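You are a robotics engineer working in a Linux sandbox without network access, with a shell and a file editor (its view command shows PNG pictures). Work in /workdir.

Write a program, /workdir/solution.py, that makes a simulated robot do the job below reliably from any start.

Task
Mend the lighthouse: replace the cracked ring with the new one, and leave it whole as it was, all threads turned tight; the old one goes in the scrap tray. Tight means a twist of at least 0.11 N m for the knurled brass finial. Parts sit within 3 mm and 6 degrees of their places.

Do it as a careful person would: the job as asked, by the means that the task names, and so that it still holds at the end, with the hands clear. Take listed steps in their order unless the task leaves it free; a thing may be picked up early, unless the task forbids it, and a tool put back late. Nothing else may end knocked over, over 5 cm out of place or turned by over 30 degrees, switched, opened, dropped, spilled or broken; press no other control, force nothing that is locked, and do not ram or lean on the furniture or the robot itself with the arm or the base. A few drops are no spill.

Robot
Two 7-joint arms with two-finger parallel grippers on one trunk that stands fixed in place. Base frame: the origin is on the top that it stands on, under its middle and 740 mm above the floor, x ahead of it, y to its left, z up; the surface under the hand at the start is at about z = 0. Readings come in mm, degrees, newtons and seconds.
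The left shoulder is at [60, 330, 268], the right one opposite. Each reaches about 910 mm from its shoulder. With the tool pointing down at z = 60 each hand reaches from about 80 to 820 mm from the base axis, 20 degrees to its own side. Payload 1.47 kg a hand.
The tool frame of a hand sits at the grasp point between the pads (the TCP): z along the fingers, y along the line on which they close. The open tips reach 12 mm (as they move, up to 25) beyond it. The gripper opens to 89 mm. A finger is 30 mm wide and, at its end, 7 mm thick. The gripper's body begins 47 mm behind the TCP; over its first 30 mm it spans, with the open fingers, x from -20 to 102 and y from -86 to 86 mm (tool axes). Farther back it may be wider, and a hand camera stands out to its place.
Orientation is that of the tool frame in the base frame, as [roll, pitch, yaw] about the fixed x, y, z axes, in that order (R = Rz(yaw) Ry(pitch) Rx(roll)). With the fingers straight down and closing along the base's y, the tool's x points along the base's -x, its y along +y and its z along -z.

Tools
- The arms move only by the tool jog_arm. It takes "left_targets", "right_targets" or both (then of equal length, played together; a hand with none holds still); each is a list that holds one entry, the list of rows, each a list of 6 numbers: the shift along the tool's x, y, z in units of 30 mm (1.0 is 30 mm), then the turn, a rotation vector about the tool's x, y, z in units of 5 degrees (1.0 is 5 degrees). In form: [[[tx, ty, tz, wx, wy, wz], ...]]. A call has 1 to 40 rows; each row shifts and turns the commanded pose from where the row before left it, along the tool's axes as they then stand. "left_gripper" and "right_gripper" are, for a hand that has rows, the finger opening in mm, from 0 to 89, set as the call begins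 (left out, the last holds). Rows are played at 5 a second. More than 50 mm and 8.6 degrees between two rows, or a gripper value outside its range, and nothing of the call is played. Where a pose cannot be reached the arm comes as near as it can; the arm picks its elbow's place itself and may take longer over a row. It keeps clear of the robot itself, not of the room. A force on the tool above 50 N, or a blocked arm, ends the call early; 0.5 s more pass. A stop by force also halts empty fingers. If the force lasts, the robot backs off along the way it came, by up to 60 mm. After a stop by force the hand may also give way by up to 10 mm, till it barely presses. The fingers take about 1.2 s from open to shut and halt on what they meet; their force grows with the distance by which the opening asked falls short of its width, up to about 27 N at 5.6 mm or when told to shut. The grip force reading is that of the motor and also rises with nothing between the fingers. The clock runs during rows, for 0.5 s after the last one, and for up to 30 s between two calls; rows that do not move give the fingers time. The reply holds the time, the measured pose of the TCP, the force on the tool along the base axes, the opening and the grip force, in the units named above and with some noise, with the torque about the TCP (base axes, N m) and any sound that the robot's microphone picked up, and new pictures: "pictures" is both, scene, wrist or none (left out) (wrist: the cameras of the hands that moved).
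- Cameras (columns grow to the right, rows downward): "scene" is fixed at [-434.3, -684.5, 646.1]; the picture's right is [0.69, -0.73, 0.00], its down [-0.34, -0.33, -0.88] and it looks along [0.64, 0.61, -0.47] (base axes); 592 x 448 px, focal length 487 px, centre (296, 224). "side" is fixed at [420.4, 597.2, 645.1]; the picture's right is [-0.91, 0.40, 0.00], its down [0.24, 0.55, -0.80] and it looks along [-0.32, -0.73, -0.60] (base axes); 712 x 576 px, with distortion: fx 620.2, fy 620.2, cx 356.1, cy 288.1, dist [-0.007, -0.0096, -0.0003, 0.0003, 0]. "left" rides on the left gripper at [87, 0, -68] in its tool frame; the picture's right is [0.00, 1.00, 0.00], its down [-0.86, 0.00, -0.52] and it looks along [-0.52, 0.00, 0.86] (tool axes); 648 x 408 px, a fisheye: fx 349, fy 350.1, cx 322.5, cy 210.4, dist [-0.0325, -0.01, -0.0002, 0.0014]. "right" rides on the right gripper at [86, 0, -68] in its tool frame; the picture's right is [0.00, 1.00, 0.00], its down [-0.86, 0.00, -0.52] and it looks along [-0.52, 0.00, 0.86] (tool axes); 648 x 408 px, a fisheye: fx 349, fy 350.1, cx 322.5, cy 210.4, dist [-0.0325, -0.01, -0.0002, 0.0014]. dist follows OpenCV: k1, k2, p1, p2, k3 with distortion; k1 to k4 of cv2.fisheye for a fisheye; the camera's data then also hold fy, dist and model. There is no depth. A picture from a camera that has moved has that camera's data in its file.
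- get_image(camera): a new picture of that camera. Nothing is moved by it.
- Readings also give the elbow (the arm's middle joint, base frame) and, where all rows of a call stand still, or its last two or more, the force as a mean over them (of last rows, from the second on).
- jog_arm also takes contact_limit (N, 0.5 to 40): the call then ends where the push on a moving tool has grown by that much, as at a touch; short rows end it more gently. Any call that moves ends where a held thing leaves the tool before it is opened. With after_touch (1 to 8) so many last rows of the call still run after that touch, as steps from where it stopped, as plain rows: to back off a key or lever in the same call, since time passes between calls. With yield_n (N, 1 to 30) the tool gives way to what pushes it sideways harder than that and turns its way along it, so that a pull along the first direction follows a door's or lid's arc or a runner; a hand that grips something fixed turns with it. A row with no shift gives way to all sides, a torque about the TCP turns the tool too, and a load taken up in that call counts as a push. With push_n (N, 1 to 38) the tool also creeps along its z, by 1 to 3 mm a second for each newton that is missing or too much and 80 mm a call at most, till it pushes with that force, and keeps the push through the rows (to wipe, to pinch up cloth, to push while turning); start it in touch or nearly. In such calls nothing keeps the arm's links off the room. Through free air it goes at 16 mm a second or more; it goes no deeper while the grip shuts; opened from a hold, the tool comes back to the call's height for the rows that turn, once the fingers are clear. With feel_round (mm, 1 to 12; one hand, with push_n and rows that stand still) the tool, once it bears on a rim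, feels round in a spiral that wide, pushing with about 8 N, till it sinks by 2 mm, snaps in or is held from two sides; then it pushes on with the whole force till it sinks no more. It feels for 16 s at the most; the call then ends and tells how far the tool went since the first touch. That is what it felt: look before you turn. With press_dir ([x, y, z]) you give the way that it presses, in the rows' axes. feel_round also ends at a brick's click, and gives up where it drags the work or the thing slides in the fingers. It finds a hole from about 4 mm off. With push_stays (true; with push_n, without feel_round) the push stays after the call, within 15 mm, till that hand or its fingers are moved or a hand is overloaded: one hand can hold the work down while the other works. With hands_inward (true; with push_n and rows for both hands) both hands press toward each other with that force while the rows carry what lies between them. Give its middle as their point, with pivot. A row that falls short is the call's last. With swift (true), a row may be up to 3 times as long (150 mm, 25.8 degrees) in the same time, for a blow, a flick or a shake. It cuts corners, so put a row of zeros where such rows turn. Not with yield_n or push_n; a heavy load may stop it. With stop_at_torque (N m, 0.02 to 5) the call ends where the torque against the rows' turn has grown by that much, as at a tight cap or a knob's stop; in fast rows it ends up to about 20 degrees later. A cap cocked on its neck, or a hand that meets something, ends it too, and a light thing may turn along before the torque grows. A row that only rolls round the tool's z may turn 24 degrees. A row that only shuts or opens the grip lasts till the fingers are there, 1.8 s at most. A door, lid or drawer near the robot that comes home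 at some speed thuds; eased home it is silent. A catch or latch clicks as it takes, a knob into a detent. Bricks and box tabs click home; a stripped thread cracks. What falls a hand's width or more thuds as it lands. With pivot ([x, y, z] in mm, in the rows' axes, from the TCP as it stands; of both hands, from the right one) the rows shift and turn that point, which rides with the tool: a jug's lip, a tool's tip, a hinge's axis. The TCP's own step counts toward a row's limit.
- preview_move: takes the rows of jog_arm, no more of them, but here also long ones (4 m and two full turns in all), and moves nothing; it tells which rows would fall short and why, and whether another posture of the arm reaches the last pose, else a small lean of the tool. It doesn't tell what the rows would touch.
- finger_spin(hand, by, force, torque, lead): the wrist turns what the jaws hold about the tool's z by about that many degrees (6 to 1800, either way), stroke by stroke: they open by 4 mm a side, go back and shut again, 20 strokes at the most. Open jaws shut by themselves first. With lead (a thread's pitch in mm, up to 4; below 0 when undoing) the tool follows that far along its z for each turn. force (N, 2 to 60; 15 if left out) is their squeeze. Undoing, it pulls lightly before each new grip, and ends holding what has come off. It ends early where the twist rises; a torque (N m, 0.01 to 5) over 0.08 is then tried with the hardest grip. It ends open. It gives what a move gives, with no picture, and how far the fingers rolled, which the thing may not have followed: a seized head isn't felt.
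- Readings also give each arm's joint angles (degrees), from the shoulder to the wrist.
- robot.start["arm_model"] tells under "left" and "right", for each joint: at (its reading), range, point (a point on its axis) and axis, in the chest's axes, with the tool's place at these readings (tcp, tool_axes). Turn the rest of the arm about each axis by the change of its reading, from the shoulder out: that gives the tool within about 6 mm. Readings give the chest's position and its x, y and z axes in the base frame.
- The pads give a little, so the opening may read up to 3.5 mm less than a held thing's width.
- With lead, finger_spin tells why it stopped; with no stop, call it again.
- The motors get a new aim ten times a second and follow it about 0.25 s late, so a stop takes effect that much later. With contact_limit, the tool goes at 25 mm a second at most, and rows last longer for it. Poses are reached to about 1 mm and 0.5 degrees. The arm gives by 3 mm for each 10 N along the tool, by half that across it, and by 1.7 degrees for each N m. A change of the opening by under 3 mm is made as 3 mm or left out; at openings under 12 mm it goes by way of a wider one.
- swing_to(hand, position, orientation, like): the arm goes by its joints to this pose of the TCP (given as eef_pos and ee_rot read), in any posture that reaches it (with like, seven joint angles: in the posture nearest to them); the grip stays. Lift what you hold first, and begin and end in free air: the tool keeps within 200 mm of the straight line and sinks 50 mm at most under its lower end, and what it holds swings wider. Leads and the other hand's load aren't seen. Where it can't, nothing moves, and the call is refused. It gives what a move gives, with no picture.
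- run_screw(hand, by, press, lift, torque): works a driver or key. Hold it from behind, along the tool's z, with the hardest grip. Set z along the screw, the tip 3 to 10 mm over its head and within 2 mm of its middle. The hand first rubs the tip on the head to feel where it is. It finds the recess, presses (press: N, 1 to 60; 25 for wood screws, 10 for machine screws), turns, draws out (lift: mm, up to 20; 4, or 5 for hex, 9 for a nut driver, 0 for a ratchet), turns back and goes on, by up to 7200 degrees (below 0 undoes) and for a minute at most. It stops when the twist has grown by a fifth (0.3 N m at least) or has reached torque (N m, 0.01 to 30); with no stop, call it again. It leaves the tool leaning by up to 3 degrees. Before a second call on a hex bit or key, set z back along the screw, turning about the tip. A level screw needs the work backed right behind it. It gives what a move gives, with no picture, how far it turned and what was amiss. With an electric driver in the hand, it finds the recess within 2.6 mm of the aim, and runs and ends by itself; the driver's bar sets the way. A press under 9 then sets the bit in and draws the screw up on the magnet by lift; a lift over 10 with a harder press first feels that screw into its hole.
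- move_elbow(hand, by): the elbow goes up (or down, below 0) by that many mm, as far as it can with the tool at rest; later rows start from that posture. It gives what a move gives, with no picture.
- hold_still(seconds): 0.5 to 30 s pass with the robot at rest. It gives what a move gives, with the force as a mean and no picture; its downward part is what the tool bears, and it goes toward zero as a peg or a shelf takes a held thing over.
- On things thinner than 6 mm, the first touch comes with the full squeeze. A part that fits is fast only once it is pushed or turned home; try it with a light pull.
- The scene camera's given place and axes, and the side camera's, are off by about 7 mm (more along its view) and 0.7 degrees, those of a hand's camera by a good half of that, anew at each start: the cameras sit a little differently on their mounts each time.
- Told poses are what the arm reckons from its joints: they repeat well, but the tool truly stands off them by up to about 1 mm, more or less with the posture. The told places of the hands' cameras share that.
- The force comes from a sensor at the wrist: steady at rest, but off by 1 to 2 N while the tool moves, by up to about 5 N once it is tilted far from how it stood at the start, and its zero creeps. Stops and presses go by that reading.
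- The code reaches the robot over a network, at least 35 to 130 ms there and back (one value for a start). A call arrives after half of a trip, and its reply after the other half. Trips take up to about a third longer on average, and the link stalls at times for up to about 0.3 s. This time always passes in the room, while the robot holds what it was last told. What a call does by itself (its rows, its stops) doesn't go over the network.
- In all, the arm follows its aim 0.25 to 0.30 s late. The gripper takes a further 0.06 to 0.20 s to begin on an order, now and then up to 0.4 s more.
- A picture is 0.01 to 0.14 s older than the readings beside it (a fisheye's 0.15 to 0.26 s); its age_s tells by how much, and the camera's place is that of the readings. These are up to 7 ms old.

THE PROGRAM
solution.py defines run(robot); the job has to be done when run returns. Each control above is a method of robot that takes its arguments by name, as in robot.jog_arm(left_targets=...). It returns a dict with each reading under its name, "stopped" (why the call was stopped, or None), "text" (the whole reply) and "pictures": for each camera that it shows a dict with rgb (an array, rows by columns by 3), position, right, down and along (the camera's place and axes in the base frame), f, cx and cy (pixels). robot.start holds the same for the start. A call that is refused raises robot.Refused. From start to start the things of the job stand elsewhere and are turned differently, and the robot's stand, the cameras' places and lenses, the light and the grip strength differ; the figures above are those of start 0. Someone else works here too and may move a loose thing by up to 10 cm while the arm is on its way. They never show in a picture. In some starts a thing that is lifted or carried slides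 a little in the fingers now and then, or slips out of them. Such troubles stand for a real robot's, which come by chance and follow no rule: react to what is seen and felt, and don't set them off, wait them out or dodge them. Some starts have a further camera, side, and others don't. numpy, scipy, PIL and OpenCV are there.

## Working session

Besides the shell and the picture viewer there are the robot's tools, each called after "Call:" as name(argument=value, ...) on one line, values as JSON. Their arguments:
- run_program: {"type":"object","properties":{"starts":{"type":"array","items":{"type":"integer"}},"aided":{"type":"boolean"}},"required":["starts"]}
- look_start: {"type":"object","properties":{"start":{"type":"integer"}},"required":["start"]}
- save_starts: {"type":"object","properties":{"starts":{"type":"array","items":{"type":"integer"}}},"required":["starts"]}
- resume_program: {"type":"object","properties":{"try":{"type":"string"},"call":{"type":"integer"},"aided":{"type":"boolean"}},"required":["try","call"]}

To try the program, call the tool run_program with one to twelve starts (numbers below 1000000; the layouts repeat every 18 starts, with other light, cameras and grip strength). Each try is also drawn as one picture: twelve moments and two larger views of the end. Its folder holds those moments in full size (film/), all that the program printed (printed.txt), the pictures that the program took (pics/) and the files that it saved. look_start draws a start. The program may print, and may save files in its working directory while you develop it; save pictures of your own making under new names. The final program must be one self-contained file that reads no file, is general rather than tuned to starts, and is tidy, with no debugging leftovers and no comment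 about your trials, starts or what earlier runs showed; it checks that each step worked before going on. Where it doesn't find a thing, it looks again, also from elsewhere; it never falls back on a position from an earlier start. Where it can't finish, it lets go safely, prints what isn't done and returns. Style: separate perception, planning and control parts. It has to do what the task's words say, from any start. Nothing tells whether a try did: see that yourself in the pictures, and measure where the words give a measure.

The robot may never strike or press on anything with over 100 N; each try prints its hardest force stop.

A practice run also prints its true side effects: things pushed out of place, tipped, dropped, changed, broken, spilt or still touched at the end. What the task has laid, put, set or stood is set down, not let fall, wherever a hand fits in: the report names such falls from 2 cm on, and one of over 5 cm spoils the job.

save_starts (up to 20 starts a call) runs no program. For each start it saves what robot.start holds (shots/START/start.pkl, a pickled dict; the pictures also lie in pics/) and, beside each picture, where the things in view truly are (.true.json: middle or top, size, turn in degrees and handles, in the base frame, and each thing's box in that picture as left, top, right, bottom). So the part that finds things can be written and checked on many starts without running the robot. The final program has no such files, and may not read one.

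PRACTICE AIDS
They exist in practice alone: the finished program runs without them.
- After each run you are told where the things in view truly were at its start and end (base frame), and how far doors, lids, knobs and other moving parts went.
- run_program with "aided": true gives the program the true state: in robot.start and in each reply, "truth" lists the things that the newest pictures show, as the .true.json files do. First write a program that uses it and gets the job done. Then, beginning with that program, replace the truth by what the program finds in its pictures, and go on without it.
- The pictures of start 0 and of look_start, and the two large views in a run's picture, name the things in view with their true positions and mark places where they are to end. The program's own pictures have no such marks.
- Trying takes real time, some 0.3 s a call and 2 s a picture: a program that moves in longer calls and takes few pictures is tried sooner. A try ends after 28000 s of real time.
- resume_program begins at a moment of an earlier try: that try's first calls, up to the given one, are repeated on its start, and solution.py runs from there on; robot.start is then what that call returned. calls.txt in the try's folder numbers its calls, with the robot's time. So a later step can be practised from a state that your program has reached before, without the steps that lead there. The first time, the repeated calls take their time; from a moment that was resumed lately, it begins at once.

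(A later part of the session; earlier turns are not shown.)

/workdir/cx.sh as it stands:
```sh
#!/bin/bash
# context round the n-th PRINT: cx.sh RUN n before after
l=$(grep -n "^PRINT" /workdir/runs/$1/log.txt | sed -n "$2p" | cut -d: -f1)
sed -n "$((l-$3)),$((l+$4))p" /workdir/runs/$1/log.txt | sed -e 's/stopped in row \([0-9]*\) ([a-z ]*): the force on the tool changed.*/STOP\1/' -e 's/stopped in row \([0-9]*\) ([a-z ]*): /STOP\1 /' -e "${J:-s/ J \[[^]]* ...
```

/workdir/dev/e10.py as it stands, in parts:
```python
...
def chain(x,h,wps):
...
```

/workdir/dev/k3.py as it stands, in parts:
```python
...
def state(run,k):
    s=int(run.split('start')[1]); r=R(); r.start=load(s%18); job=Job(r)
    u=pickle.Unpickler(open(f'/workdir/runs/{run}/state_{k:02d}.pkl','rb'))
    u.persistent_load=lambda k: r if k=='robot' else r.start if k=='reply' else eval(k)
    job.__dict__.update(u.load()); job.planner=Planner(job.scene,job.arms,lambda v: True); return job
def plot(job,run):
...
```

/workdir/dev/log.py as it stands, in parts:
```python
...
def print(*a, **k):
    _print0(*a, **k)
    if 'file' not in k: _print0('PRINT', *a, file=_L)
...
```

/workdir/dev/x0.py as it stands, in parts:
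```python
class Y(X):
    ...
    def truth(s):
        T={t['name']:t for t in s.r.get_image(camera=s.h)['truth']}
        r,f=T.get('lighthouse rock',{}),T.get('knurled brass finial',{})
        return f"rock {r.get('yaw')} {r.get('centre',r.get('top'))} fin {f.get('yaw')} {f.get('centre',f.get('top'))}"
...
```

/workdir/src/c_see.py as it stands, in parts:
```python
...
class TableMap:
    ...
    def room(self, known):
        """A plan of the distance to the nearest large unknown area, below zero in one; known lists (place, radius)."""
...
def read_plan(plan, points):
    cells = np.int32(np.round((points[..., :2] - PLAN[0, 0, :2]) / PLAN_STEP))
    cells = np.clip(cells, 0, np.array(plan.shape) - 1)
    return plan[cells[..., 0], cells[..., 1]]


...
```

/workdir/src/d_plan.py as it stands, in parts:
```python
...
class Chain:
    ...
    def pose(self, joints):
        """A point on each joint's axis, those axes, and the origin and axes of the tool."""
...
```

```bash
cd /workdir && cat dev/k3.py; cat dev/log.py | head -150; ls runs/035_start148 | grep state | tail -3
```

```text
import sys,time,glob,pickle; sys.path.insert(0,'/workdir')
for f in sorted(glob.glob('/workdir/src/[a-f]_*.py')): exec(open(f).read())
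from tools import truth, load
np.set_printoptions(suppress=True,precision=1,linewidth=200)
class R: pass
def state(run,k):
    s=int(run.split('start')[1]); r=R(); r.start=load(s%18); job=Job(r)
    u=pickle.Unpickler(open(f'/workdir/runs/{run}/state_{k:02d}.pkl','rb'))
    u.persistent_load=lambda k: r if k=='robot' else r.start if k=='reply' else eval(k)
    job.__dict__.update(u.load()); job.planner=Planner(job.scene,job.arms,lambda v: True); return job
def plot(job,run):
    sc=job.scene; room=sc.room()
    img=np.uint8(np.dstack([sc.table.bare*120+60*(room>0)]*3)); img[room<=0]=(160,40,40)
    px=lambda p:(int((p[1]-PLAN[0,0,1])/4),int((p[0]-PLAN[0,0,0])/4))
    img=np.ascontiguousarray(img)
    for b in sc.blocks(): cv2.circle(img,px(b.place),int((b.radius+np.hypot(*b.flats))/4),(0,200,255),1)
    for n,t in truth(int(run.split('start')[1])%18).items():
        if n in('leaflet','glue bottle','paint pot'): cv2.circle(img,px(t['centre']),3,(255,255,0),-1)
    img=np.ascontiguousarray(img[::-1,::-1]); cv2.putText(img,run,(3,12),0,0.4,(255,255,255)); return img
if __name__=='__main__':
    ims=[]
    for run in sys.argv[1:]:
        ims.append(plot(state(run,6),run))
    while len(ims)%4: ims.append(ims[0]*0)
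    cv2.imwrite('v/a.png',np.vstack([np.hstack(ims[i:i+4]) for i in range(0,len(ims),4)])[:,:,::-1])
    job=state(sys.argv[1],6); a=job.arms[0]; p,_,o,f=a.chain.pose(a.joints); print(np.linalg.norm(p-o,axis=1))


# ---------------- dev logging ----------------
import pickle, sys, time, traceback
_L = open('log.txt', 'w', buffering=1); _S = {'n': 0, 'truth': {}, 'job': None}
np.set_printoptions(suppress=True, precision=1, linewidth=200)
_TN = {'red': ('new ring', 'cracked ring'), 'dark': ('railed gallery',), 'green': ('lighthouse roof',), 'blue': ('lighthouse rock',), 'grey': ('mayak scrap',)}
def _log(*a): print(*a, file=_L)
def _who(k=2): return '<'.join(f.name for f in traceback.extract_stack()[::-1][k:k + 4] if not f.name.startswith('_') and f.name not in ('attempt', 'do', 'run'))
def _true(shape, near):
    names = _TN.get(shape.colour) or (('lighthouse lantern',) if shape.framed else ('knurled brass finial',))
    out = []
    for n in names:
        t = _S['truth'].get(n)
        if t:
            p = np.array(t.get('centre', t.get('top')), float)
            p[2] = 0 if shape.colour in ('blue', 'grey') else p[2] - shape.height / 2
            out.append((np.linalg.norm(p - near), p, t))
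    return min(out, key=lambda o: o[0])[1:] if out else (None, None)
class _Robot:
    def __init__(s, r): s._r = r; s.start = r.start; s.Refused = r.Refused; s.n = 0
    def __getattr__(s, name):
        f = getattr(s._r, name)
        def call(**k):
            r = f(**k); s.n += 1
            if name == 'get_image':
                _S['truth'] = {t['name']: t for t in r.get('truth') or []}; _S['pic'] = r['pictures'][k['camera']]
            elif name == 'preview_move':
                if 'fall short' in r['text']: _log(s.n, '  preview no:', r['text'].replace('\n', ' ')[:150])
            elif name != 'hold_still' or 'look' not in _who():
                h = 'left' if 'left_targets' in k else 'right' if 'right_targets' in k else k.get('hand', _S.get('h')); _S['h'] = h
                extra = [l for l in r['text'].split('\n') if not l.startswith(('left', 'right', 'chest', 't:', 'truth'))]
                _log(s.n, r['t'], h[0], _who(), r[h + '_eef_pos'], r[h + '_ee_rot'], 'F', r[h + '_contact_force'], 'T', r[h + '_ft_torque'][2], 'op', r[h + '_opening'], r[h + '_finger_force'], 'J', np.int32(r[h + '_joint angles']).tolist(), 'E', np.int32(np.array(r[h + '_elbow'])[:2] - SHOULDERS[h][:2]).tolist(), (r['stopped'] or '')[:70], *[e[:110] for e in extra if 'sound' in e or 'thud' in e or 'hear' in e or 'micro' in e])
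            return r
        return call
_look0 = Arm.look
def _look(self):
    v = _look0(self); c = self.camera
    pic = dict(_S['pic']); pic['rgb'] = cv2.imencode('.png', v.rgb)[1]
    pickle.dump(dict(pic=pic, pose=(v.origin, v.told_frame), opening=self.opening, truth=list(_S['truth'].values()), tag=_who(), side=self.side, cam=(c.place, c.axes, c.lean, c.tint), part=self.part and self.part.name, hold=self.part and (self.hold.offset, self.hold.tilt)), open(f"shot_{_S['n']:03d}.pkl", 'wb'))
    _log('PIC', _S['n'], _who()); _S['n'] += 1
    return v
Arm.look = _look
_fu0, _fh0, _wy0 = fit_resting, fit_held, window_yaw
def fit_resting(view, shape, near, *a, **k):
    s = _fu0(view, shape, near, *a, **k)
    if 'calibrate' not in _who() and ('search' not in _who() or s.score > 0.5):
        p, t = _true(shape, s.place)
        _log('   fit', shape.colour, s.place, f'{s.score:.2f} moved {gap(s.place, near):.1f}' + (f' lean {s.lean} to {s.yaw:.0f}' if s.lean else ''), '' if p is None else f"err {s.place - p} tilt {t.get('tilt')} yaw {t.get('yaw')}")
    return s
def fit_held(view, last):
    h, s = _fh0(view, last); shape = last.kind.shape
    o = h.pose(view.origin, view.frame)[0]; p, t = _true(shape, o)
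    _log('   held', shape.colour, h.offset, f'{h.tilt:.1f} score {s:.2f} change', h.offset - last.offset, '' if p is None else f"err {(o - p) @ view.frame} tilt {t.get('tilt')} yaw {t.get('yaw')}")
    return h, s
def window_yaw(votes):
    y = _wy0(votes); _log('   windows', y, votes.max().round(3), votes[abs(wrap(np.arange(90) - np.argmax(votes), 90)) > 15].max().round(3)); return y
_fr0 = fit_on_rod
def fit_on_rod(view, shape, foot, lowest):
    s = _fr0(view, shape, foot, lowest); p, t = _true(shape, s.place)
    _log('   onrod', shape.colour, s.place, f'{s.score:.2f}', '' if p is None else f"err {s.place - p} tilt {t.get('tilt')} yaw {t.get('yaw')}")
    return s
_ch0 = Planner.choose
def _choose(self, options, most=np.inf):
    t = time.process_time(); o = _ch0(self, options, most)
    _log('   plan', _who(), len(options), f'{time.process_time() - t:.1f}s', o and [f'{v.arm.side[0]} {v.place[:2].round()} roll {v.goal.az - v.arm.bearing(v.place):.0f} tilt {v.goal.tilt:.0f} sw {v.sweep} c {v.cost:.1f}+{self.posture_cost(v, self.scene.room()):.1f}' for v in o[0]], o and o[1])
    return o
Planner.choose = _choose
RESUME = None
_steps0 = Job.steps
class _P(pickle.Pickler):
    def persistent_id(s, o):
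        if isinstance(o, _Robot): return 'robot'
        if isinstance(o, type) and globals().get(o.__name__) is o: return o.__name__
        if isinstance(o, (Kind, Shape)): return next((n for n in ('RING', 'GALLERY', 'LANTERN', 'ROOF', 'FINIAL', 'SEA', 'TRAY') if globals()[n] is o), None) or next(n + '.shape' for n in ('RING', 'GALLERY', 'LANTERN', 'ROOF', 'FINIAL') if globals()[n].shape is o)
        if isinstance(o, dict) and 'text' in o: return 'reply'
def _steps(self):
    first = 0
    if RESUME:
        u = pickle.Unpickler(open(f'/workdir/runs/{RESUME[0]}/state_{RESUME[1]:02d}.pkl', 'rb'))
        u.persistent_load = lambda k: self.robot if k == 'robot' else self.robot.start if k == 'reply' else eval(k)
        self.__dict__.update(u.load()); self.planner = Planner(self.scene, self.arms, self.can_do); first = RESUME[1]
    for k, step in list(enumerate(_steps0(self)))[first:]:
        _log('STEP', k, step[0].__name__, *[getattr(a, 'name', a) for a in step[1:]], 'after call', self.robot.n)
        _P(open(f'state_{k:02d}.pkl', 'wb')).dump({a: b for a, b in self.__dict__.items() if a not in ('planner', 'robot')})
        yield step
Job.steps = _steps
_run0, _print0 = run, print
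def print(*a, **k):
    _print0(*a, **k)
    if 'file' not in k: _print0('PRINT', *a, file=_L)
def run(robot):
    t = time.time(); r = _Robot(robot)
    if RESUME: r.start = dict(robot.hold_still(seconds=0.5), pictures={h: robot.get_image(camera=h)['pictures'][h] for h in SHOULDERS})
    try: _run0(r)
    finally: print('calls', r.n, 'pics', _S['n'], 'real', round(time.time() - t))
state_10.pkl
state_11.pkl
state_12.pkl
```

```bash
cd /workdir && cat src/c_see.py
```

```text
# ======================================================================================
# Perception
# ======================================================================================

class Camera:
    """A hand's camera: its lens, and its place on the tool as corrected by calibration."""

    def __init__(self, picture, origin, frame):
        self.focal = np.array([picture['f'], picture.get('fy', picture['f'])])
        self.centre = np.array([picture['cx'], picture['cy']])
        self.dist = np.array(picture.get('dist', np.zeros(4)))
        self.told_place = (np.array(picture['position']) - origin) @ frame
        self.told_axes = np.array([picture[k] for k in ('right', 'down', 'along')]) @ frame
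        self.correct(np.zeros(8))
        self.calibrated = False
        self.tint = None      # of the table, in this camera's pictures

    def correct(self, error):
        """Shift along and turn about the camera's axes, then the whole tool's lean off its readings."""
        self.place = self.told_place + error[:3] @ self.told_axes
        self.axes = Rotation.from_rotvec(error[3:6], degrees=True).as_matrix() @ self.told_axes
        self.lean = Rotation.from_rotvec([*error[6:8], 0], degrees=True).as_matrix()

    def project(self, points):
        """Pixels of points that are given in the tool frame."""
        q = (points - self.place) @ self.axes.T
        off = np.maximum(np.linalg.norm(q[..., :2], axis=-1, keepdims=True), 1e-9)
        angle = np.minimum(np.arctan2(off, q[..., 2:]), 1.45)
        bent = angle * np.polyval(np.r_[self.dist[3::-1], 1], angle ** 2)
        return self.centre + self.focal * q[..., :2] * bent / off


def ramp(x, low, high):
    return np.clip((x - low) / (high - low), 0, 1)


def sample(image, uv):
    """Values of an image at pixel places of any shape; zero outside it."""
    flat = np.nan_to_num(uv, nan=-9).astype(np.float32).reshape(-1, uv.shape[-2], 2)
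    values = cv2.remap(image, flat, None, cv2.INTER_LINEAR)
    return values.reshape(uv.shape[:-1] + image.shape[2:])


class View:
    """A picture taken from a known pose of the tool. Colours are relative to the table's."""

    def __init__(self, rgb, camera, origin, frame, opening):
        self.rgb, self.camera, self.origin, self.told_frame = rgb, camera, origin, frame
        self.clear = self._past_fingers(opening)
        self.white = self._table_colour()
        self._masks = {}

    @property
    def frame(self):
        return self.camera.lean @ self.told_frame

    @property
    def position(self):
        return self.origin + self.frame @ self.camera.place

    def project(self, points):
        return self.camera.project((points - self.origin) @ self.frame)

    def hide(self, shape, origin, frame):
        """Leave out the part of the picture that this thing covers."""
        hull = cv2.convexHull(np.int32(self.project(origin + shape.body() @ frame.T)))
        cv2.fillConvexPoly(self.clear, hull, 0)
        cv2.polylines(self.clear, [hull], True, 0, 7)

    def _past_fingers(self, opening):
        """One where the picture shows the room, zero on the fingers and the lens's rim."""
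        rows, columns = np.indices(self.rgb.shape[:2])
        cx, cy = self.camera.centre
        clear = np.float32(np.hypot(columns - cx, rows - cy) < 0.98 * self.camera.focal[0])
        for piece in finger_pieces(opening):
            cv2.fillConvexPoly(clear, cv2.convexHull(np.int32(self.camera.project(piece))), 0)
        return clear

    def _table_colour(self):
        """The commonest colour in the table's plane, in front of the robot and under a hand at work."""
        x, y = np.meshgrid(np.arange(-40, 620, 8.0), np.arange(-620, 620, 8.0))
        points = np.stack([x, y, 0 * x], -1)
        likely = np.exp(-((x - 210) / 170) ** 2 - (y / 260) ** 2) \
            + ramp(self.origin[2], 260, 200) * np.exp(-((x - self.origin[0]) ** 2 + (y - self.origin[1]) ** 2) / 120 ** 2)
        uv = self.project(points)
        seen = sample(self.clear, uv) > 0.99
        if seen.sum() < 50:
            return np.float32(np.median(self.rgb.reshape(-1, 3), 0))
        colours = np.log(np.maximum(sample(self.rgb, uv)[seen], 1.0))
        level = colours.mean(1)
        tint = colours - level[:, None]
        weight = (likely * unit(self.position - points)[..., 2] ** 2)[seen] * (level > np.log(80))
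        if self.camera.tint is not None:
            weight *= np.exp(-((tint - self.camera.tint) ** 2).sum(1) / 0.05 ** 2)
        traits = np.column_stack([level / 0.15, tint / 0.025])
        seeds = traits[np.argsort(-weight)[:len(traits) // 2][::max(1, len(traits) // 60)]]
        for _ in range(3):
            votes = weight * np.exp(-0.5 * ((seeds[:, None] - traits) ** 2).sum(-1)) + 1e-30
            seeds = votes @ traits / votes.sum(1, keepdims=True)
        best = votes[np.argmax(votes.sum(1))]
        if self.camera.tint is None:
            self.camera.tint = best @ tint / best.sum()
        return np.float32(np.exp(best @ colours / best.sum()))

    def colours(self, blur=0.6):
        return cv2.GaussianBlur(self.rgb / self.white, (0, 0), blur)

    def edges_of(self, shape):
        """The image in which this shape's edges are sharpest."""
        colours = self.colours()
        return colours - colours.mean(2, keepdims=True) if shape.framed else colours

    def mask(self, colour):
        """How much each pixel looks like this colour, from 0 to 1."""
        if colour not in self._masks:
            r, g, b = cv2.split(np.log(self.colours(0.8) + 0.04))
            warm, cool, level = r - g, b - g, (r + g + b) / 3
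            rule = {
                'red': lambda: ramp(warm, 0.17, 0.37) * ramp(cool / np.maximum(warm, 0.1), -0.9, -0.5),
                'yellow': lambda: ramp(-cool, 0.17, 0.37) * ramp(warm + cool, 0.15, -0.05)
                * ramp(warm, -0.2, -0.1),
                'green': lambda: ramp(-warm, 0.12, 0.26) * ramp(cool, 0.22, 0.1),
                'blue': lambda: ramp(cool - warm, 0.28, 0.5) * ramp(cool, 0.08, 0.18),
                'dark': lambda: ramp(level, -0.5, -0.9) * ramp(np.hypot(warm, cool - 0.1), 0.36, 0.26),
                'grey': lambda: ramp(level, 0.0, -0.18) * ramp(cool - warm, 0.08, 0.18)
                * ramp(cool - warm, 0.6, 0.45) * ramp(cool, 0.02, 0.07),
            }[colour]
            self._masks[colour] = (rule() * self.clear).astype(np.float32)
        return self._masks[colour]

    def table(self):
        """One on the bare table: smooth patches that have its colour."""
        if 'table' not in self._masks:
            log = np.log(self.colours(1.5) + 0.04)
            level = log.mean(2)
            tint = np.linalg.norm(log - level[..., None], axis=2)
            steep = np.hypot(cv2.Sobel(log, -1, 1, 0), cv2.Sobel(log, -1, 0, 1)).max(2) / 8
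            plain = (steep < 0.014) & (tint < 0.08) & (abs(level) < 0.45) & (self.clear > 0)
            plain = cv2.morphologyEx(np.uint8(plain), cv2.MORPH_OPEN, np.ones((5, 5), np.uint8))
            count, patch = cv2.connectedComponents(plain, connectivity=4)
            size = np.bincount(patch.ravel(), minlength=count)
            typical = np.bincount(patch.ravel(), ((tint < 0.03) & (abs(level) < 0.2)).ravel(), count)
            good = (size > 2500) & (typical > 0.3 * size)
            good[0] = False
            self._masks['table'] = cv2.dilate(np.float32(good[patch]), np.ones((3, 3), np.uint8))
        return self._masks['table']


@dataclass
class Trace:
    """Points of a thing's outline in its own frame, and where a picture shows them."""
    view: View
    points: np.ndarray
    normals: np.ndarray       # outward, in the picture
    found: np.ndarray = None

    def offsets(self, origin, frame):
        uv = self.view.project(origin + self.points @ frame.T)
        return np.sum((uv - self.found) * self.normals, 1)


def closed_curve(view, points, origin, frame):
    uv = view.project(origin + points @ frame.T)
    normals = unit(np.roll(uv, -1, 0) - np.roll(uv, 1, 0))[:, ::-1] * [1, -1]
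    return points, normals * np.sign(np.sum((uv - uv.mean(0)) * normals))


def silhouette(view, body, origin, frame, count=72):
    """Evenly spaced points on the silhouette of a convex body, given by its corner points."""
    rays = origin + body @ frame.T - view.position
    rays = rays @ frame_along(unit(rays.mean(0)))
    flat = rays[:, :2] / rays[:, 2:]
    hull = cv2.convexHull(np.float32(flat * 1000), returnPoints=False).ravel()
    hull = np.r_[hull, hull[0]]
    along = np.r_[0, np.cumsum(np.linalg.norm(np.diff(flat[hull], axis=0), axis=1))]
    steps = np.linspace(0, along[-1], count, endpoint=False)
    points = np.column_stack([np.interp(steps, along, body[hull, k]) for k in range(3)])
    return closed_curve(view, points, origin, frame)


def outline(view, shape, origin, frame, marks=False):
    """The silhouette of a round thing, and with marks the circles on its top, where in view."""
    curves = [silhouette(view, shape.body(), origin, frame)]
    if marks and unit(view.position - origin - shape.height * frame[:, 2]) @ frame[:, 2] > 0.5:
        curves += [closed_curve(view, circle(r, z, 24 if r < 5 else 36), origin, frame)
                   for r, z in shape.marks]
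    points, normals = (np.vstack(part) for part in zip(*curves))
    uv = view.project(origin + points @ frame.T)
    seen = sample(view.clear, uv[:, None] + normals[:, None] * [[-3], [3]]).min(1) > 0.99
    return Trace(view, points[seen], normals[seen])


def snap(trace, image, origin, frame, reach):
    """Find the strongest edge across each point: a fall in a mask, any step in colours."""
    if not len(trace.points):
        return replace(trace, found=np.zeros((0, 2)))
    uv = trace.view.project(origin + trace.points @ frame.T)
    steps = np.arange(-reach - 1.25, reach + 1.26, 0.25)
    line = sample(image, uv[:, None] + trace.normals[:, None] * steps[:, None])
    fall = line[:, :-8] - line[:, 8:]
    fall, least = (fall, 0.15) if image.ndim == 2 else (np.linalg.norm(fall, axis=2), 0.04)
    peak, rows = np.argmax(fall, 1), np.arange(len(uv))
    good = (peak > 0) & (peak < fall.shape[1] - 1) & (fall[rows, peak] > least)
    near = np.clip(fall - 0.8 * fall[rows, peak][:, None], 0, None) * (
        abs(np.arange(fall.shape[1]) - peak[:, None]) <= 5) + 1e-9
    shift = near @ steps[4:-4] / near.sum(1)
    return Trace(trace.view, trace.points[good], trace.normals[good],
                 (uv + trace.normals * shift[:, None])[good])


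def contrast(trace, colour, origins, frame, depth):
    """For each origin: how well the colour lies inside the outline and not outside it."""
    if len(trace.points) < 12:
        return np.zeros(len(origins))
    mask = cv2.GaussianBlur(trace.view.mask(colour), (0, 0), depth / 2.5)
    uv = trace.view.project(origins[:, None] + trace.points @ frame.T)
    step = sample(mask, uv - depth * trace.normals) - sample(mask, uv + depth * trace.normals)
    return np.clip(step, -0.2, 1).sum(1) / max(len(trace.points), 40)


def refine(views, shape, pose_of, guess, slack, marks=True):
    """Fit the numbers from which pose_of makes (origin, frame) to the outline in the views.

    slack tells how far each number may well lie from the guess.
    """
    x = np.array(guess, float)
    for reach, fine in ((5, False), (2.5, True), (1.5, True)):
        pose = pose_of(x)
        traces = [snap(outline(v, shape, *pose, marks=fine and marks),
                       v.edges_of(shape) if fine else v.mask(shape.colour), *pose, reach) for v in views]

        def misfit(y):
            pose = pose_of(y)
            return np.concatenate([t.offsets(*pose) for t in traces] + [(y - guess) / slack])

        x = least_squares(misfit, x, loss='cauchy', f_scale=0.7 if fine else 1.5, max_nfev=25).x
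    return x


def agreement(view, shape, origin, frame):
    """How well a thing at this pose explains the picture, from 0 to 1."""
    trace = outline(view, shape, origin, frame)
    return float(contrast(trace, shape.colour, origin[None], frame, 3.0)[0])


def cover(view, shape, place):
    """The share of an upright thing's picture that has its colour."""
    inside = np.zeros(view.clear.shape, np.float32)
    cv2.fillConvexPoly(inside, cv2.convexHull(np.int32(view.project(place + shape.body()))), 1)
    return float(np.sum(inside * view.mask(shape.colour)) / max(np.sum(inside * view.clear), 200))


def square(reach, step):
    line = np.arange(-reach, reach + step / 2, step)
    x, y = np.meshgrid(line, line)
    return np.column_stack([x.ravel(), y.ravel(), 0 * x.ravel()])


@dataclass(frozen=True)
class Sighting:
    place: np.ndarray         # middle of the underside; under the middle of a fallen part
    score: float
    yaw: float = 0.0          # of an oblong thing, or that toward which a fallen part leans
    lean: float = 0.0


def fit_resting(views, shape, near, reach=16.0, lean=0.0, yaws=None):
    """Find a thing that rests at a known height and lean, within reach of where it is expected."""
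    if yaws is None:
        yaws = range(0, 180, 8) if any(shape.flats) else range(0, 360, 15) if lean % 180 else [0]
    shifts = square(reach, max(2.0, reach / 12))
    coarse = []
    for yaw in yaws:
        origin, frame = shape.resting(near, lean, yaw)
        score = sum(contrast(outline(view, shape, origin, frame), shape.colour, origin + shifts, frame, 4.0)
                    for view in views)
        coarse.append((score.max(), *(near + shifts[np.argmax(score)])[:2], yaw))

    def pose_of(x):
        return shape.resting(at(x, near[2]), lean, x[2])

    x = refine(views, shape, pose_of, max(coarse)[1:], np.array([10, 10, 10 if len(yaws) > 1 else 0.01]))
    return Sighting(at(x, near[2]), np.mean([agreement(view, shape, *pose_of(x)) for view in views]), x[2], lean)


def fit_any_rest(views, shape, near, reach, rests):
    """Find a thing and the one of these leans at which it rests; in doubt it is upright."""
    return max((fit_resting(views, shape, near, reach, lean) for lean in rests),
               key=lambda seen: seen.score - 0.04 * bool(seen.lean))


def fit_on_rod(view, shape, foot, lowest):
    """Find how high a part sits on the rod."""
    level = np.eye(3)
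    origins = np.array([at(foot, z) for z in np.arange(lowest - 4, ROD_TOP + 2, 1.0)])
    score = [contrast(outline(view, shape, origin, level), shape.colour, origin[None], level, 3.0)[0]
             for origin in origins]
    place = refine([view], shape, lambda x: (x, level), origins[np.argmax(score)], np.array([0.1, 0.1, 5]))
    return Sighting(place, agreement(view, shape, place, level))


PLAN_STEP = 4.0
PLAN = np.stack(np.meshgrid(np.arange(-100, 760, PLAN_STEP), np.arange(-800, 800, PLAN_STEP), 0.0,
                            indexing='ij'), -1)[:, :, 0]


def from_above(view, image, z=0.0):
    """An image of this view, laid out as a plan of the level z."""
    return sample(image, view.project(PLAN + z * UP))


def band_mean(plan, inner, outer):
    """Mean of a plan between two radii round each of its points."""
    n = int(outer / PLAN_STEP)
    radius = PLAN_STEP * np.hypot(*np.mgrid[-n:n + 1, -n:n + 1])
    band = np.float32((radius >= inner) & (radius <= outer))
    return cv2.filter2D(plan, -1, band / band.sum(), borderType=cv2.BORDER_CONSTANT)


def search(view, shape, rests, count=3):
    """Likely places of a thing on the table: its colour and outline, with bare table round it."""
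    r = shape.radius
    colour = from_above(view, view.mask(shape.colour), shape.height / 2)
    inside = band_mean(colour, shape.bare, max(0.7 * r, 1.2 * shape.bare))
    alone = 1 - band_mean(colour, r + 22, r + 40)
    on_table = ramp(band_mean(from_above(view, view.table()), r + 15, r + 70), 0.1, 0.4)
    promise = inside * alone * on_table
    sightings = []
    while len(sightings) < count and promise.max() > 0.15:
        cell = np.unravel_index(np.argmax(promise), promise.shape)
        seen = fit_any_rest([view], shape, PLAN[cell], max(12, r / 2), rests)
        shown = 0.7 if shape.framed and seen.lean else 1.0      # lying, it turns its trim to the camera
        sightings.append(replace(seen, score=seen.score / shown * on_table[cell]))
        promise[np.linalg.norm(PLAN - PLAN[cell], axis=2) < r + 20] = 0
    return sorted(sightings, key=lambda seen: -seen.score)


def window_votes(view, place):
    """For each whole degree of a quarter turn: how well a ring's windows fit there."""
    angle, z = np.meshgrid(np.arange(360.0), WINDOW_HEIGHTS)
    radius = np.interp(z, *np.transpose(RING.shape.profile)[::-1]) + 0.7
    points = place + heading(angle) * radius[..., None] + z[..., None] * UP
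    uv = view.project(points)
    facing = np.sum(unit(heading(angle) + 0.13 * UP) * unit(view.position - points), -1)
    weight = (ramp(facing, 0.25, 0.5) * (sample(view.clear, uv) > 0.99)).mean(0)
    colours = np.log(sample(view.colours(), uv) + 0.04)
    red, level = (colours[..., 0] - colours[..., 1]).mean(0), colours.mean(2).min(0)

    def mean(values, first, last):
        return np.mean([np.roll(values, -k) for k in range(first, last + 1)], 0)

    inside = mean(red, -9, 9)
    gain = np.minimum(mean(red, -17, -11), mean(red, 11, 17)) - inside
    glazed = 0.25 + 0.75 * ramp(mean(level, -4, 4), -0.5, -1.1)
    return (np.clip(gain, 0, None) * glazed * mean(weight, -12, 12)).reshape(4, 90).sum(0)


def window_yaw(votes):
    """The yaw that the votes favour, or None where they are too weak."""
    peak = int(np.argmax(votes))
    if votes[peak] < 0.04:
        return None
    off = wrap(np.arange(90) - peak, 90)
    weight = np.clip(votes - 0.5 * votes[peak], 0, None) * (abs(off) < 12)
    return float(peak + weight @ off / weight.sum())


class TableMap:
    """Where bare table has been seen."""

    def __init__(self):
        self.bare = np.zeros(PLAN.shape[:2], np.float32)

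    def add(self, view):
        steep = unit(view.position - PLAN)[..., 2] > 0.6
        self.bare = np.maximum(self.bare, from_above(view, view.table()) * steep)

    def room(self, known):
        """A plan of the distance to the nearest large unknown area, below zero in one; known lists (place, radius)."""
        unknown = self.bare < 0.5
        for place, radius in known:
            unknown &= np.linalg.norm(PLAN[..., :2] - place[:2], axis=2) > radius
        unknown = cv2.morphologyEx(np.uint8(unknown), cv2.MORPH_OPEN, np.ones((7, 7), np.uint8))
        outside, inside = (cv2.distanceTransform(area, cv2.DIST_L2, 3) for area in (1 - unknown, unknown))
        return (outside - inside) * PLAN_STEP


def read_plan(plan, points):
    cells = np.int32(np.round((points[..., :2] - PLAN[0, 0, :2]) / PLAN_STEP))
    cells = np.clip(cells, 0, np.array(plan.shape) - 1)
    return plan[cells[..., 0], cells[..., 1]]


def retrace(view, shape, place):
    """The edges that a picture shows close to the silhouette of an upright thing."""
    return snap(outline(view, shape, place, np.eye(3)), view.edges_of(shape), place, np.eye(3), 2)


def calibrate(views, near, stack):
    """Correct a camera's mount from its views of the lighthouse; returns the rod's foot.

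    stack lists the parts on the rod that help, being nearer to the camera than the rock.
    """
    camera, level = views[0].camera, np.eye(3)
    things = [(SEA, 0)] + [(kind.shape, kind.seat) for kind in stack]
    traces = []
    for view in views:
        foot = fit_resting([view], SEA, near, reach=30).place
        for shape, z in things:
            start = fit_resting([view], shape, at(foot, z), reach=10).place
            place = refine([view], shape, lambda x: (x, level), start, np.array([10, 10, 10.0]))
            if agreement(view, shape, place, level) > 0.3:
                traces.append((retrace(view, shape, place), z))
    if sum(z == 0 for _, z in traces) < 3:
        raise Trouble('the rock shows in too few pictures to calibrate the camera')
    x = expected = np.r_[np.zeros(8), near[:2]]
    slack = np.array([2.2, 2.2, 5, 0.3, 0.3, 0.3, 0.1, 0.1, 50, 50])

    def misfit(y):
        camera.correct(y[:8])
        offsets = np.concatenate([trace.offsets(at(y[8:], z), level) for trace, z in traces])
        return np.r_[offsets / (1 + (offsets / 0.6) ** 2) ** 0.25, (y - expected) / slack]

    for _ in range(3):
        x = least_squares(misfit, x).x
        scatter = np.median(abs(misfit(x)))
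        traces = [(retrace(view, shape, at(x[8:], z)), z) for view in views for shape, z in things]
    if scatter > 0.55:
        camera.correct(np.zeros(8))
        raise Trouble('the pictures of the rock disagree')
    camera.calibrated = True
    return at(x[8:], 0)


def fit_held(view, last):
    """The hold that a picture of the held part shows, and the agreement there."""
    shape = last.kind.shape
    sight = unit((last.offset - shape.height / 2 * UP - view.camera.place) * [1, 0, 1])
    ways = np.array([np.cross([0, 1, 0], sight), [0, 1, 0], sight])

    def hold_of(x):
        return replace(last, offset=last.offset + x[:3] @ ways, tilt=last.tilt + x[3])

    def pose_of(x):
        return hold_of(x).pose(view.origin, view.frame)

    shifts = square(12, 1.0)[:, [0, 2, 1]]
    coarse = []
    for lean in (0, -8, 8, -16, 16):
        origin, frame = pose_of(np.array([0, 0, 0, lean]))
        score = contrast(outline(view, shape, origin, frame), shape.colour,
                         origin + shifts @ ways @ view.frame.T, frame, 4.0)
        score -= 0.004 * (abs(shifts[:, 0]) + abs(lean)) + 10 / shape.radius ** 2 * abs(shifts[:, 2]) \
            + 0.3 * ramp((shifts @ ways)[:, 2], -1.5, -6)
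        coarse.append((score.max(), *shifts[np.argmax(score)], lean))
    x = refine([view], shape, pose_of, max(coarse)[1:], np.array([3, 1, (shape.radius / 22) ** 3, 3]))
    return hold_of(x), agreement(view, shape, *pose_of(x))


def shows_something(view, place, radius):
    """Whether any of the job's things shows on the table round this place."""
    points = np.stack([place + circle(r, 8) for r in np.arange(5, radius, 5)])
    uv = view.project(points)
    coloured = sum(view.mask(colour) for colour in ('red', 'yellow', 'green', 'blue', 'grey', 'dark'))
    return np.mean(sample(coloured * view.clear, uv) > 0.7) > 0.03
```

```bash
cd /workdir && cat > dev/k5.py <<'EOF'
exec(open('/workdir/dev/k3.py').read().split("if __name__")[0])
run='035_start148'
job=state(run,11); room=job.scene.room()
a=job.arms[1]
for J in ([20,53,12,68,34,96,-134],[18,35,12,92,47,81,-130],[20,39,13,87,35,83,-134],[18,45,14,76,35,84,-129]):
    p,_,o,f=a.chain.pose(np.array(J,float)); fa=np.linspace(p[3],p[5],8)
    print(o); print(np.c_[fa,read_plan(room,fa)].round())
    print('upper',p[1],p[3])
print(truth(148%18)['leaflet'])
img=plot(job,run); cv2.imwrite('v/a.png',cv2.resize(img,None,fx=2,fy=2)[:,:,::-1])
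EOF
python3 dev/k5.py; grep -n "^STEP" runs/035_start148/log.txt
```

```text
[458.7  65.6 118.5]
[[ 305. -229.  404.   84.]
 [ 347. -205.  389.   34.]
 [ 388. -181.  374.   -8.]
 [ 429. -157.  359.   -5.]
 [ 471. -132.  344.   36.]
 [ 512. -108.  329.   15.]
 [ 553.  -84.  314.   34.]
 [ 595.  -60.  299.   74.]]
upper [  60.1 -330.   268.2] [ 305.3 -229.1  403.5]
[441.5  78.8 165.7]
[[ 257. -255.  479.  134.]
 [ 296. -231.  459.   92.]
 [ 336. -207.  439.   46.]
 [ 375. -184.  419.    8.]
 [ 415. -160.  399.  -11.]
 [ 454. -137.  379.   30.]
 [ 494. -113.  359.   24.]
 [ 533.  -89.  339.   31.]]
upper [  60.1 -330.   268.2] [ 256.6 -254.6  478.8]
[432.9  67.  133.3]
[[ 267. -242.  464.  122.]
 [ 305. -217.  445.   80.]
 [ 344. -191.  426.   38.]
 [ 383. -165.  407.   -4.]
 [ 421. -140.  388.   11.]
 [ 460. -114.  369.   48.]
 [ 499.  -88.  350.   39.]
 [ 538.  -63.  331.   53.]]
upper [  60.1 -330.   268.2] [ 266.7 -242.2  463.7]
[485.6  77.3 143.3]
[[ 288. -243.  439.  103.]
 [ 329. -218.  425.   57.]
 [ 370. -193.  410.   15.]
 [ 411. -169.  395.  -19.]
 [ 452. -144.  380.   21.]
 [ 493. -119.  366.   21.]
 [ 534.  -94.  351.   23.]
 [ 575.  -70.  336.   58.]]
upper [  60.1 -330.   268.2] [ 287.5 -242.7  439.4]
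{'name': 'leaflet', 'centre': [508.0, -346.0, 133.0], 'size': [420.0, 193.0, 265.0], 'yaw': -77.0, 'tilt': 0, 'foot_top_z': [0.0, 265.0], 'box': [-48, 108, 168, 415]}
1:STEP 0 survey after call 0
19:STEP 1 bring finial table after call 14
110:STEP 2 bring roof table after call 100
131:STEP 3 bring lantern table after call 119
154:STEP 4 bring gallery table after call 140
177:STEP 5 bring cracked ring tray after call 161
207:STEP 6 bring new ring rod after call 187
243:STEP 7 bring gallery rod after call 220
299:STEP 8 bring lantern rod after call 274
416:STEP 9 bring roof rod after call 393
449:STEP 10 bring finial rod after call 424
710:STEP 11 tighten after call 662
758:STEP 12 check_scrap after call 706
```

View /workdir/runs/035_start148/film.png

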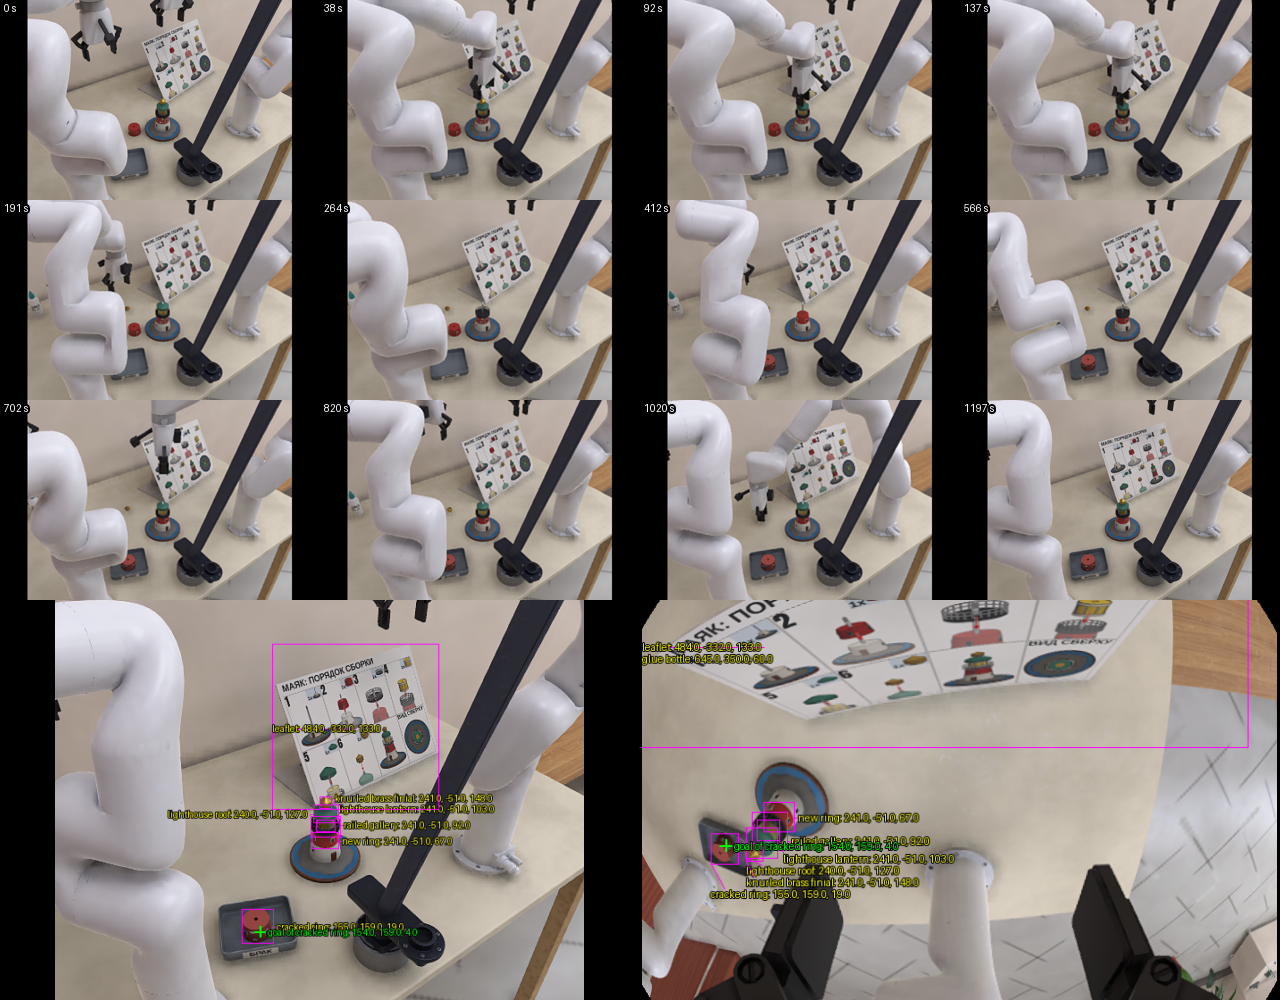

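```bash
cd /workdir && cat > dev/k5.py <<'EOF'
exec(open('/workdir/dev/k3.py').read().split("if __name__")[0])
run='035_start148'
job=state(run,11); room=job.scene.room()
a=job.arms[1]
for J in ([20,53,12,68,34,96,-134],[18,35,12,92,47,81,-130],[20,39,13,87,35,83,-134],[18,45,14,76,35,84,-129]):
    p,ax,o,f=a.chain.pose(np.array(J,float)+0.5*np.sign(J))
    print(o); print(np.c_[p,ax*100].round())
    s=np.sign((p[3]-p[4])@ax[4])
    fa=p[4]+s*ax[4]*np.linspace(0,340,8)[:,None]
    print(np.c_[fa,read_plan(room,fa)].round())
EOF
python3 dev/k5.py
```

```text
[446.8  71.6 115.7]
[[  60. -330.  268.    0.    0.  100.]
 [  60. -330.  268.  -35.   94.    0.]
 [ 281. -247.  443.   75.   28.   59.]
 [ 305. -226.  401.  -46.   87.   17.]
 [ 590.  -53.  291.   71.   48.  -51.]
 [ 590.  -53.  291.   -8.   78.   62.]
 [ 563.   20.  196.  -77.   34.  -53.]]
[[ 590.  -53.  291.   78.]
 [ 555.  -76.  316.   42.]
 [ 521.  -99.  341.   21.]
 [ 486. -123.  366.   23.]
 [ 452. -146.  391.   17.]
 [ 417. -170.  415.  -19.]
 [ 383. -193.  440.   -4.]
 [ 348. -216.  465.   38.]]
[429.3  85.  162.2]
[[  60. -330.  268.    0.    0.  100.]
 [  60. -330.  268.  -32.   95.    0.]
 [ 222. -276.  507.   55.   18.   81.]
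 [ 257. -252.  477.  -48.   87.   13.]
 [ 529.  -82.  332.   66.   45.  -60.]
 [ 529.  -82.  332.   11.   74.   67.]
 [ 525.    0.  241.  -64.   56.  -52.]]
[[ 529.  -82.  332.   34.]
 [ 496. -104.  361.   26.]
 [ 464. -126.  390.   38.]
 [ 432. -148.  420.    5.]
 [ 400. -170.  449.  -19.]
 [ 368. -191.  478.   15.]
 [ 336. -213.  507.   47.]
 [ 304. -235.  537.   84.]]
[420.3  72.7 129.8]
[[  60. -330.  268.    0.    0.  100.]
 [  60. -330.  268.  -35.   94.    0.]
 [ 235. -265.  494.   60.   22.   77.]
 [ 267. -239.  462.  -51.   85.   15.]
 [ 533.  -56.  324.   65.   49.  -58.]
 [ 533.  -56.  324.   -8.   81.   58.]
 [ 522.   15.  224.  -68.   38.  -63.]]
[[ 533.  -56.  324.   61.]
 [ 501.  -80.  352.   47.]
 [ 470. -103.  380.   50.]
 [ 439. -127.  409.   28.]
 [ 407. -151.  437.   -4.]
 [ 376. -175.  465.    8.]
 [ 344. -199.  494.   38.]
 [ 313. -223.  522.   74.]]
[473.2  84.  139.4]
[[  60. -330.  268.    0.    0.  100.]
 [  60. -330.  268.  -32.   95.    0.]
 [ 258. -264.  474.   68.   23.   70.]
 [ 288. -240.  437.  -47.   86.   18.]
 [ 571.  -62.  329.   71.   49.  -51.]
 [ 571.  -62.  329.   -8.   77.   63.]
 [ 568.   16.  234.  -63.   45.  -63.]]
[[ 571.  -62.  329.   60.]
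 [ 536.  -86.  353.   31.]
 [ 502. -110.  378.   16.]
 [ 468. -134.  403.   31.]
 [ 433. -158.  427.   -4.]
 [ 399. -182.  452.  -19.]
 [ 365. -206.  477.   19.]
 [ 330. -230.  501.   57.]]
```

```bash
cd /workdir && cat dev/k4.py; cat runs/035_start162/printed.txt; W=170 ./cx.sh 035_start162 5 25 12
```

```text
exec(open('/workdir/dev/k3.py').read().split("if __name__")[0])
from multiprocessing import Pool
def place(arm,st):
    j=arm.chain.follow(arm.joints,way(arm.shoulder,[arm.stance,st],40,7.5))[0][-1]
    p,_,o,f=arm.chain.pose(j); h=arm.side
    arm.reply=dict(arm.reply); arm.reply.update({h+'_eef_pos':o,h+'_ee_rot':Rotation.from_matrix(f).as_euler('xyz',degrees=True),h+'_joint angles':j,h+'_elbow':p[3]})
def show(v): return f'{v.arm.side[0]}{v.goal.az - v.arm.bearing(v.place):.0f}/{v.goal.tilt:.0f}/{v.sweep:.0f}@{v.place[0]:.0f},{v.place[1]:.0f}'
def one(a):
    run,k=a; job=state(run,k); pl=job.planner
    for a in job.arms: place(a,pl.resting(a))
    _,part,where=job.steps()[k]
    v,relay=pl.pick(part,where); arm=v.arm; place(arm,v.ready)
    arm.reply[arm.side+'_opening']=part.kind.width
    arm.part,arm.hold,arm.taken_at=part,v.hold,v.goal.az; part.where='hand'
    w=None if where=='table' or relay else pl.put(arm,part,where)
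    w=w or pl.park(arm,part,where!='table')
    return run,k,show(v),show(w),round(max(s.point[2] for s in pl.route(arm,w.ready))),round(v.cost,1),round(w.cost,1)
if __name__=='__main__':
    runs=['029_start'+str(s) for s in (126,127,128,129,123,124,125)]+['030_start'+str(s) for s in (130,131,133,134,135,136,137,138,140)]+['031_start139','033_start150']
    with Pool(2) as p: X=p.map(one,[(r,k) for r in runs for k in range(1,11)])
    pickle.dump(X,open(sys.argv[1],'wb'))
    print(np.unique([x[4] for x in X],return_counts=True))
DROP ('roof', 'table') -59.90018954605812
Trying again: the roof has left the fingers.
Trying again: the fingers missed the new ring.
Trying again: the new ring has left the fingers.
DROP ('finial', 'rod') -45.300065217827665
Trying again: the finial has left the fingers.
The finial bore a twist of 0.15 N m.
The lighthouse is mended.
calls 643 pics 90 real 1365
472 775.0 r feel<slide [139.0,-148.8,148.4] [0.2,66.5] F [-0.1,-0.2,0.3] op 47.2 18.4 E [-120,-188] 
473 777.1 r feel<slide [138.4,-148.4,141.8] [0.2,66.5] F [-0.2,0.3,0.6] op 47.2 18.7 E [-118,-186] STOP8
474 778.1 r wait<relieve<slide<thread_on [138.4,-148.5,141.8] [0.2,66.5] F [-0.1,0.3,0.5] op 47.2 18.1 E [-117,-186] 
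475 779.4 r feel<slide [138.7,-147.9,141.8] [0.2,66.5] F [-0.1,-0.1,0.7] op 47.2 18.1 E [-118,-186] STOP3
476 780.4 r wait<relieve<slide<thread_on [138.4,-148.7,141.8] [0.2,66.5] F [-0.1,0.1,0.4] op 47.2 18.3 E [-119,-187] 
477 782.0 r feel<slide [138.5,-148.3,141.7] [-0.1,66.5] F [-0.1,0.0,0.7] op 47.2 17.8 E [-119,-188] STOP5
478 783.0 r wait<relieve<slide<thread_on [138.5,-148.1,141.9] [0.3,66.5] F [0.0,0.2,0.7] op 47.2 18.1 E [-118,-186] 
479 784.4 r set_fingers<let_go<thread_on [138.5,-148.1,141.8] [0.2,66.5] F [-0.1,0.0,0.3] op 63.6 0.0 E [-118,-186] 
480 785.7 r go<come_out [138.7,-148.9,194.9] [0.3,66.5] F [0.1,0.0,0.3] op 63.6 0.1 E [-125,-191] 
PIC 68 look<thread_on<deliver
   fit blue [ 138.6 -148.6    0. ] 0.71 moved 0.2 err [-0.4 -0.6  0. ] tilt 0 yaw -89.0
   onrod green [ 138.6 -148.3  117.1] 0.95 err [-0.4 -0.3  0.1] tilt 0 yaw -79.0
STEP 10 bring finial rod after call 482
   plan pick 1856 3.6s ['r [240.  11.] roll 0 tilt 0 sw 0.0 c 0.0+0.0','r [ 139. -149.] roll 90 tilt 0 sw -180 c 2.5+6.0'] 0
485 793.2 r go<travel [240.0,10.9,132.1] [0.0,62.3] F [0.1,0.2,0.4] op 38.4 0.0 E [-1,13] 
PIC 69 look<take
   fit yellow [239.7  10.9   0. ] 0.94 moved 0.3 err [-0.3 -0.1  0. ] tilt 0 yaw -138.0
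488 799.5 r feel<go_in [239.8,10.8,27.8] [0.2,62.3] F [0.2,0.2,0.2] op 38.4 0.1 E [51,78] 
PIC 70 look<take
   fit yellow [239.5  10.8   0. ] 0.82 moved 0.2 err [-0.5 -0.2  0. ] tilt 0 yaw -138.0
491 802.0 r set_fingers<shut_on<take [239.8,10.9,27.8] [0.2,61.8] F [0.3,-0.2,0.5] op 22.8 18.1 E [51,78] 
492 803.7 r go<come_out [239.8,10.6,132.4] [0.0,61.8] F [0.3,0.0,-0.1] op 22.8 18.4 E [-3,14] 
   plan best<park 150 0.1s ['r [239.  11.] roll 0 tilt 0 sw 0.0 c 2.2+0.0'] 0
494 805.3 r go<travel [239.3,11.4,132.8] [0.3,62.4] F [0.0,0.1,-0.1] op 22.8 18.2 E [-2,15] 
496 809.2 r go [238.7,10.5,89.6] [-45.3,62.3] F [0.0,0.0,0.1] op 22.8 18.1 E [34,79] 
PRINT DROP ('finial','rod') -45.300065217827665
497 811.1 r set_fingers [238.7,10.7,89.6] [-45.4,62.3] F [0.0,0.1,0.5] op 85.3 0.2 E [34,79] 
498 813.6 r wait [238.8,10.7,89.6] [-45.4,62.3] F [0.0,0.1,0.6] op 85.3 0.1 E [34,79] 
PRINT Trying again: the finial has left the fingers.
499 814.6 r set_fingers<back_off [238.8,10.7,89.5] [-45.4,62.3] F [0.0,0.0,0.5] op 88.8 0.1 E [34,79] 
500 816.1 r go<come_out [238.9,10.9,200.8] [-45.4,62.2] F [0.2,0.2,0.6] op 88.8 0.0 E [-53,-103] 
   plan best<lookout<find<recover 118 0.1s ['r [318.  28.] roll 0 tilt 0 sw 0.0 c 0.0+0.0'] 0
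502 818.9 r go<travel [317.9,28.6,345.4] [0.1,54.2] F [0.1,0.1,0.4] op 88.8 0.1 E [3,18] 
PIC 71 look<find<recover
   fit yellow [242.5  17.6   0. ] 0.79 moved 2.9 err [ 0.5  1.6 -1. ] tilt 90 yaw 153.0
   fit yellow [241.5  16.    0. ] 0.93 moved 1.5 lean 90 to 241 err [-0.5  0.  -1. ] tilt 90 yaw 153.0
   fit yellow [242.9  17.2   0. ] 0.88 moved 3.1 lean 144 to 34 err [ 0.9  1.2 -1. ] tilt 90 yaw 153.0
   fit yellow [  85.9 -204.4    0. ] 0.57 moved 10.8 err [-156.1 -220.4   -1. ] tilt 90 yaw 153.0
```

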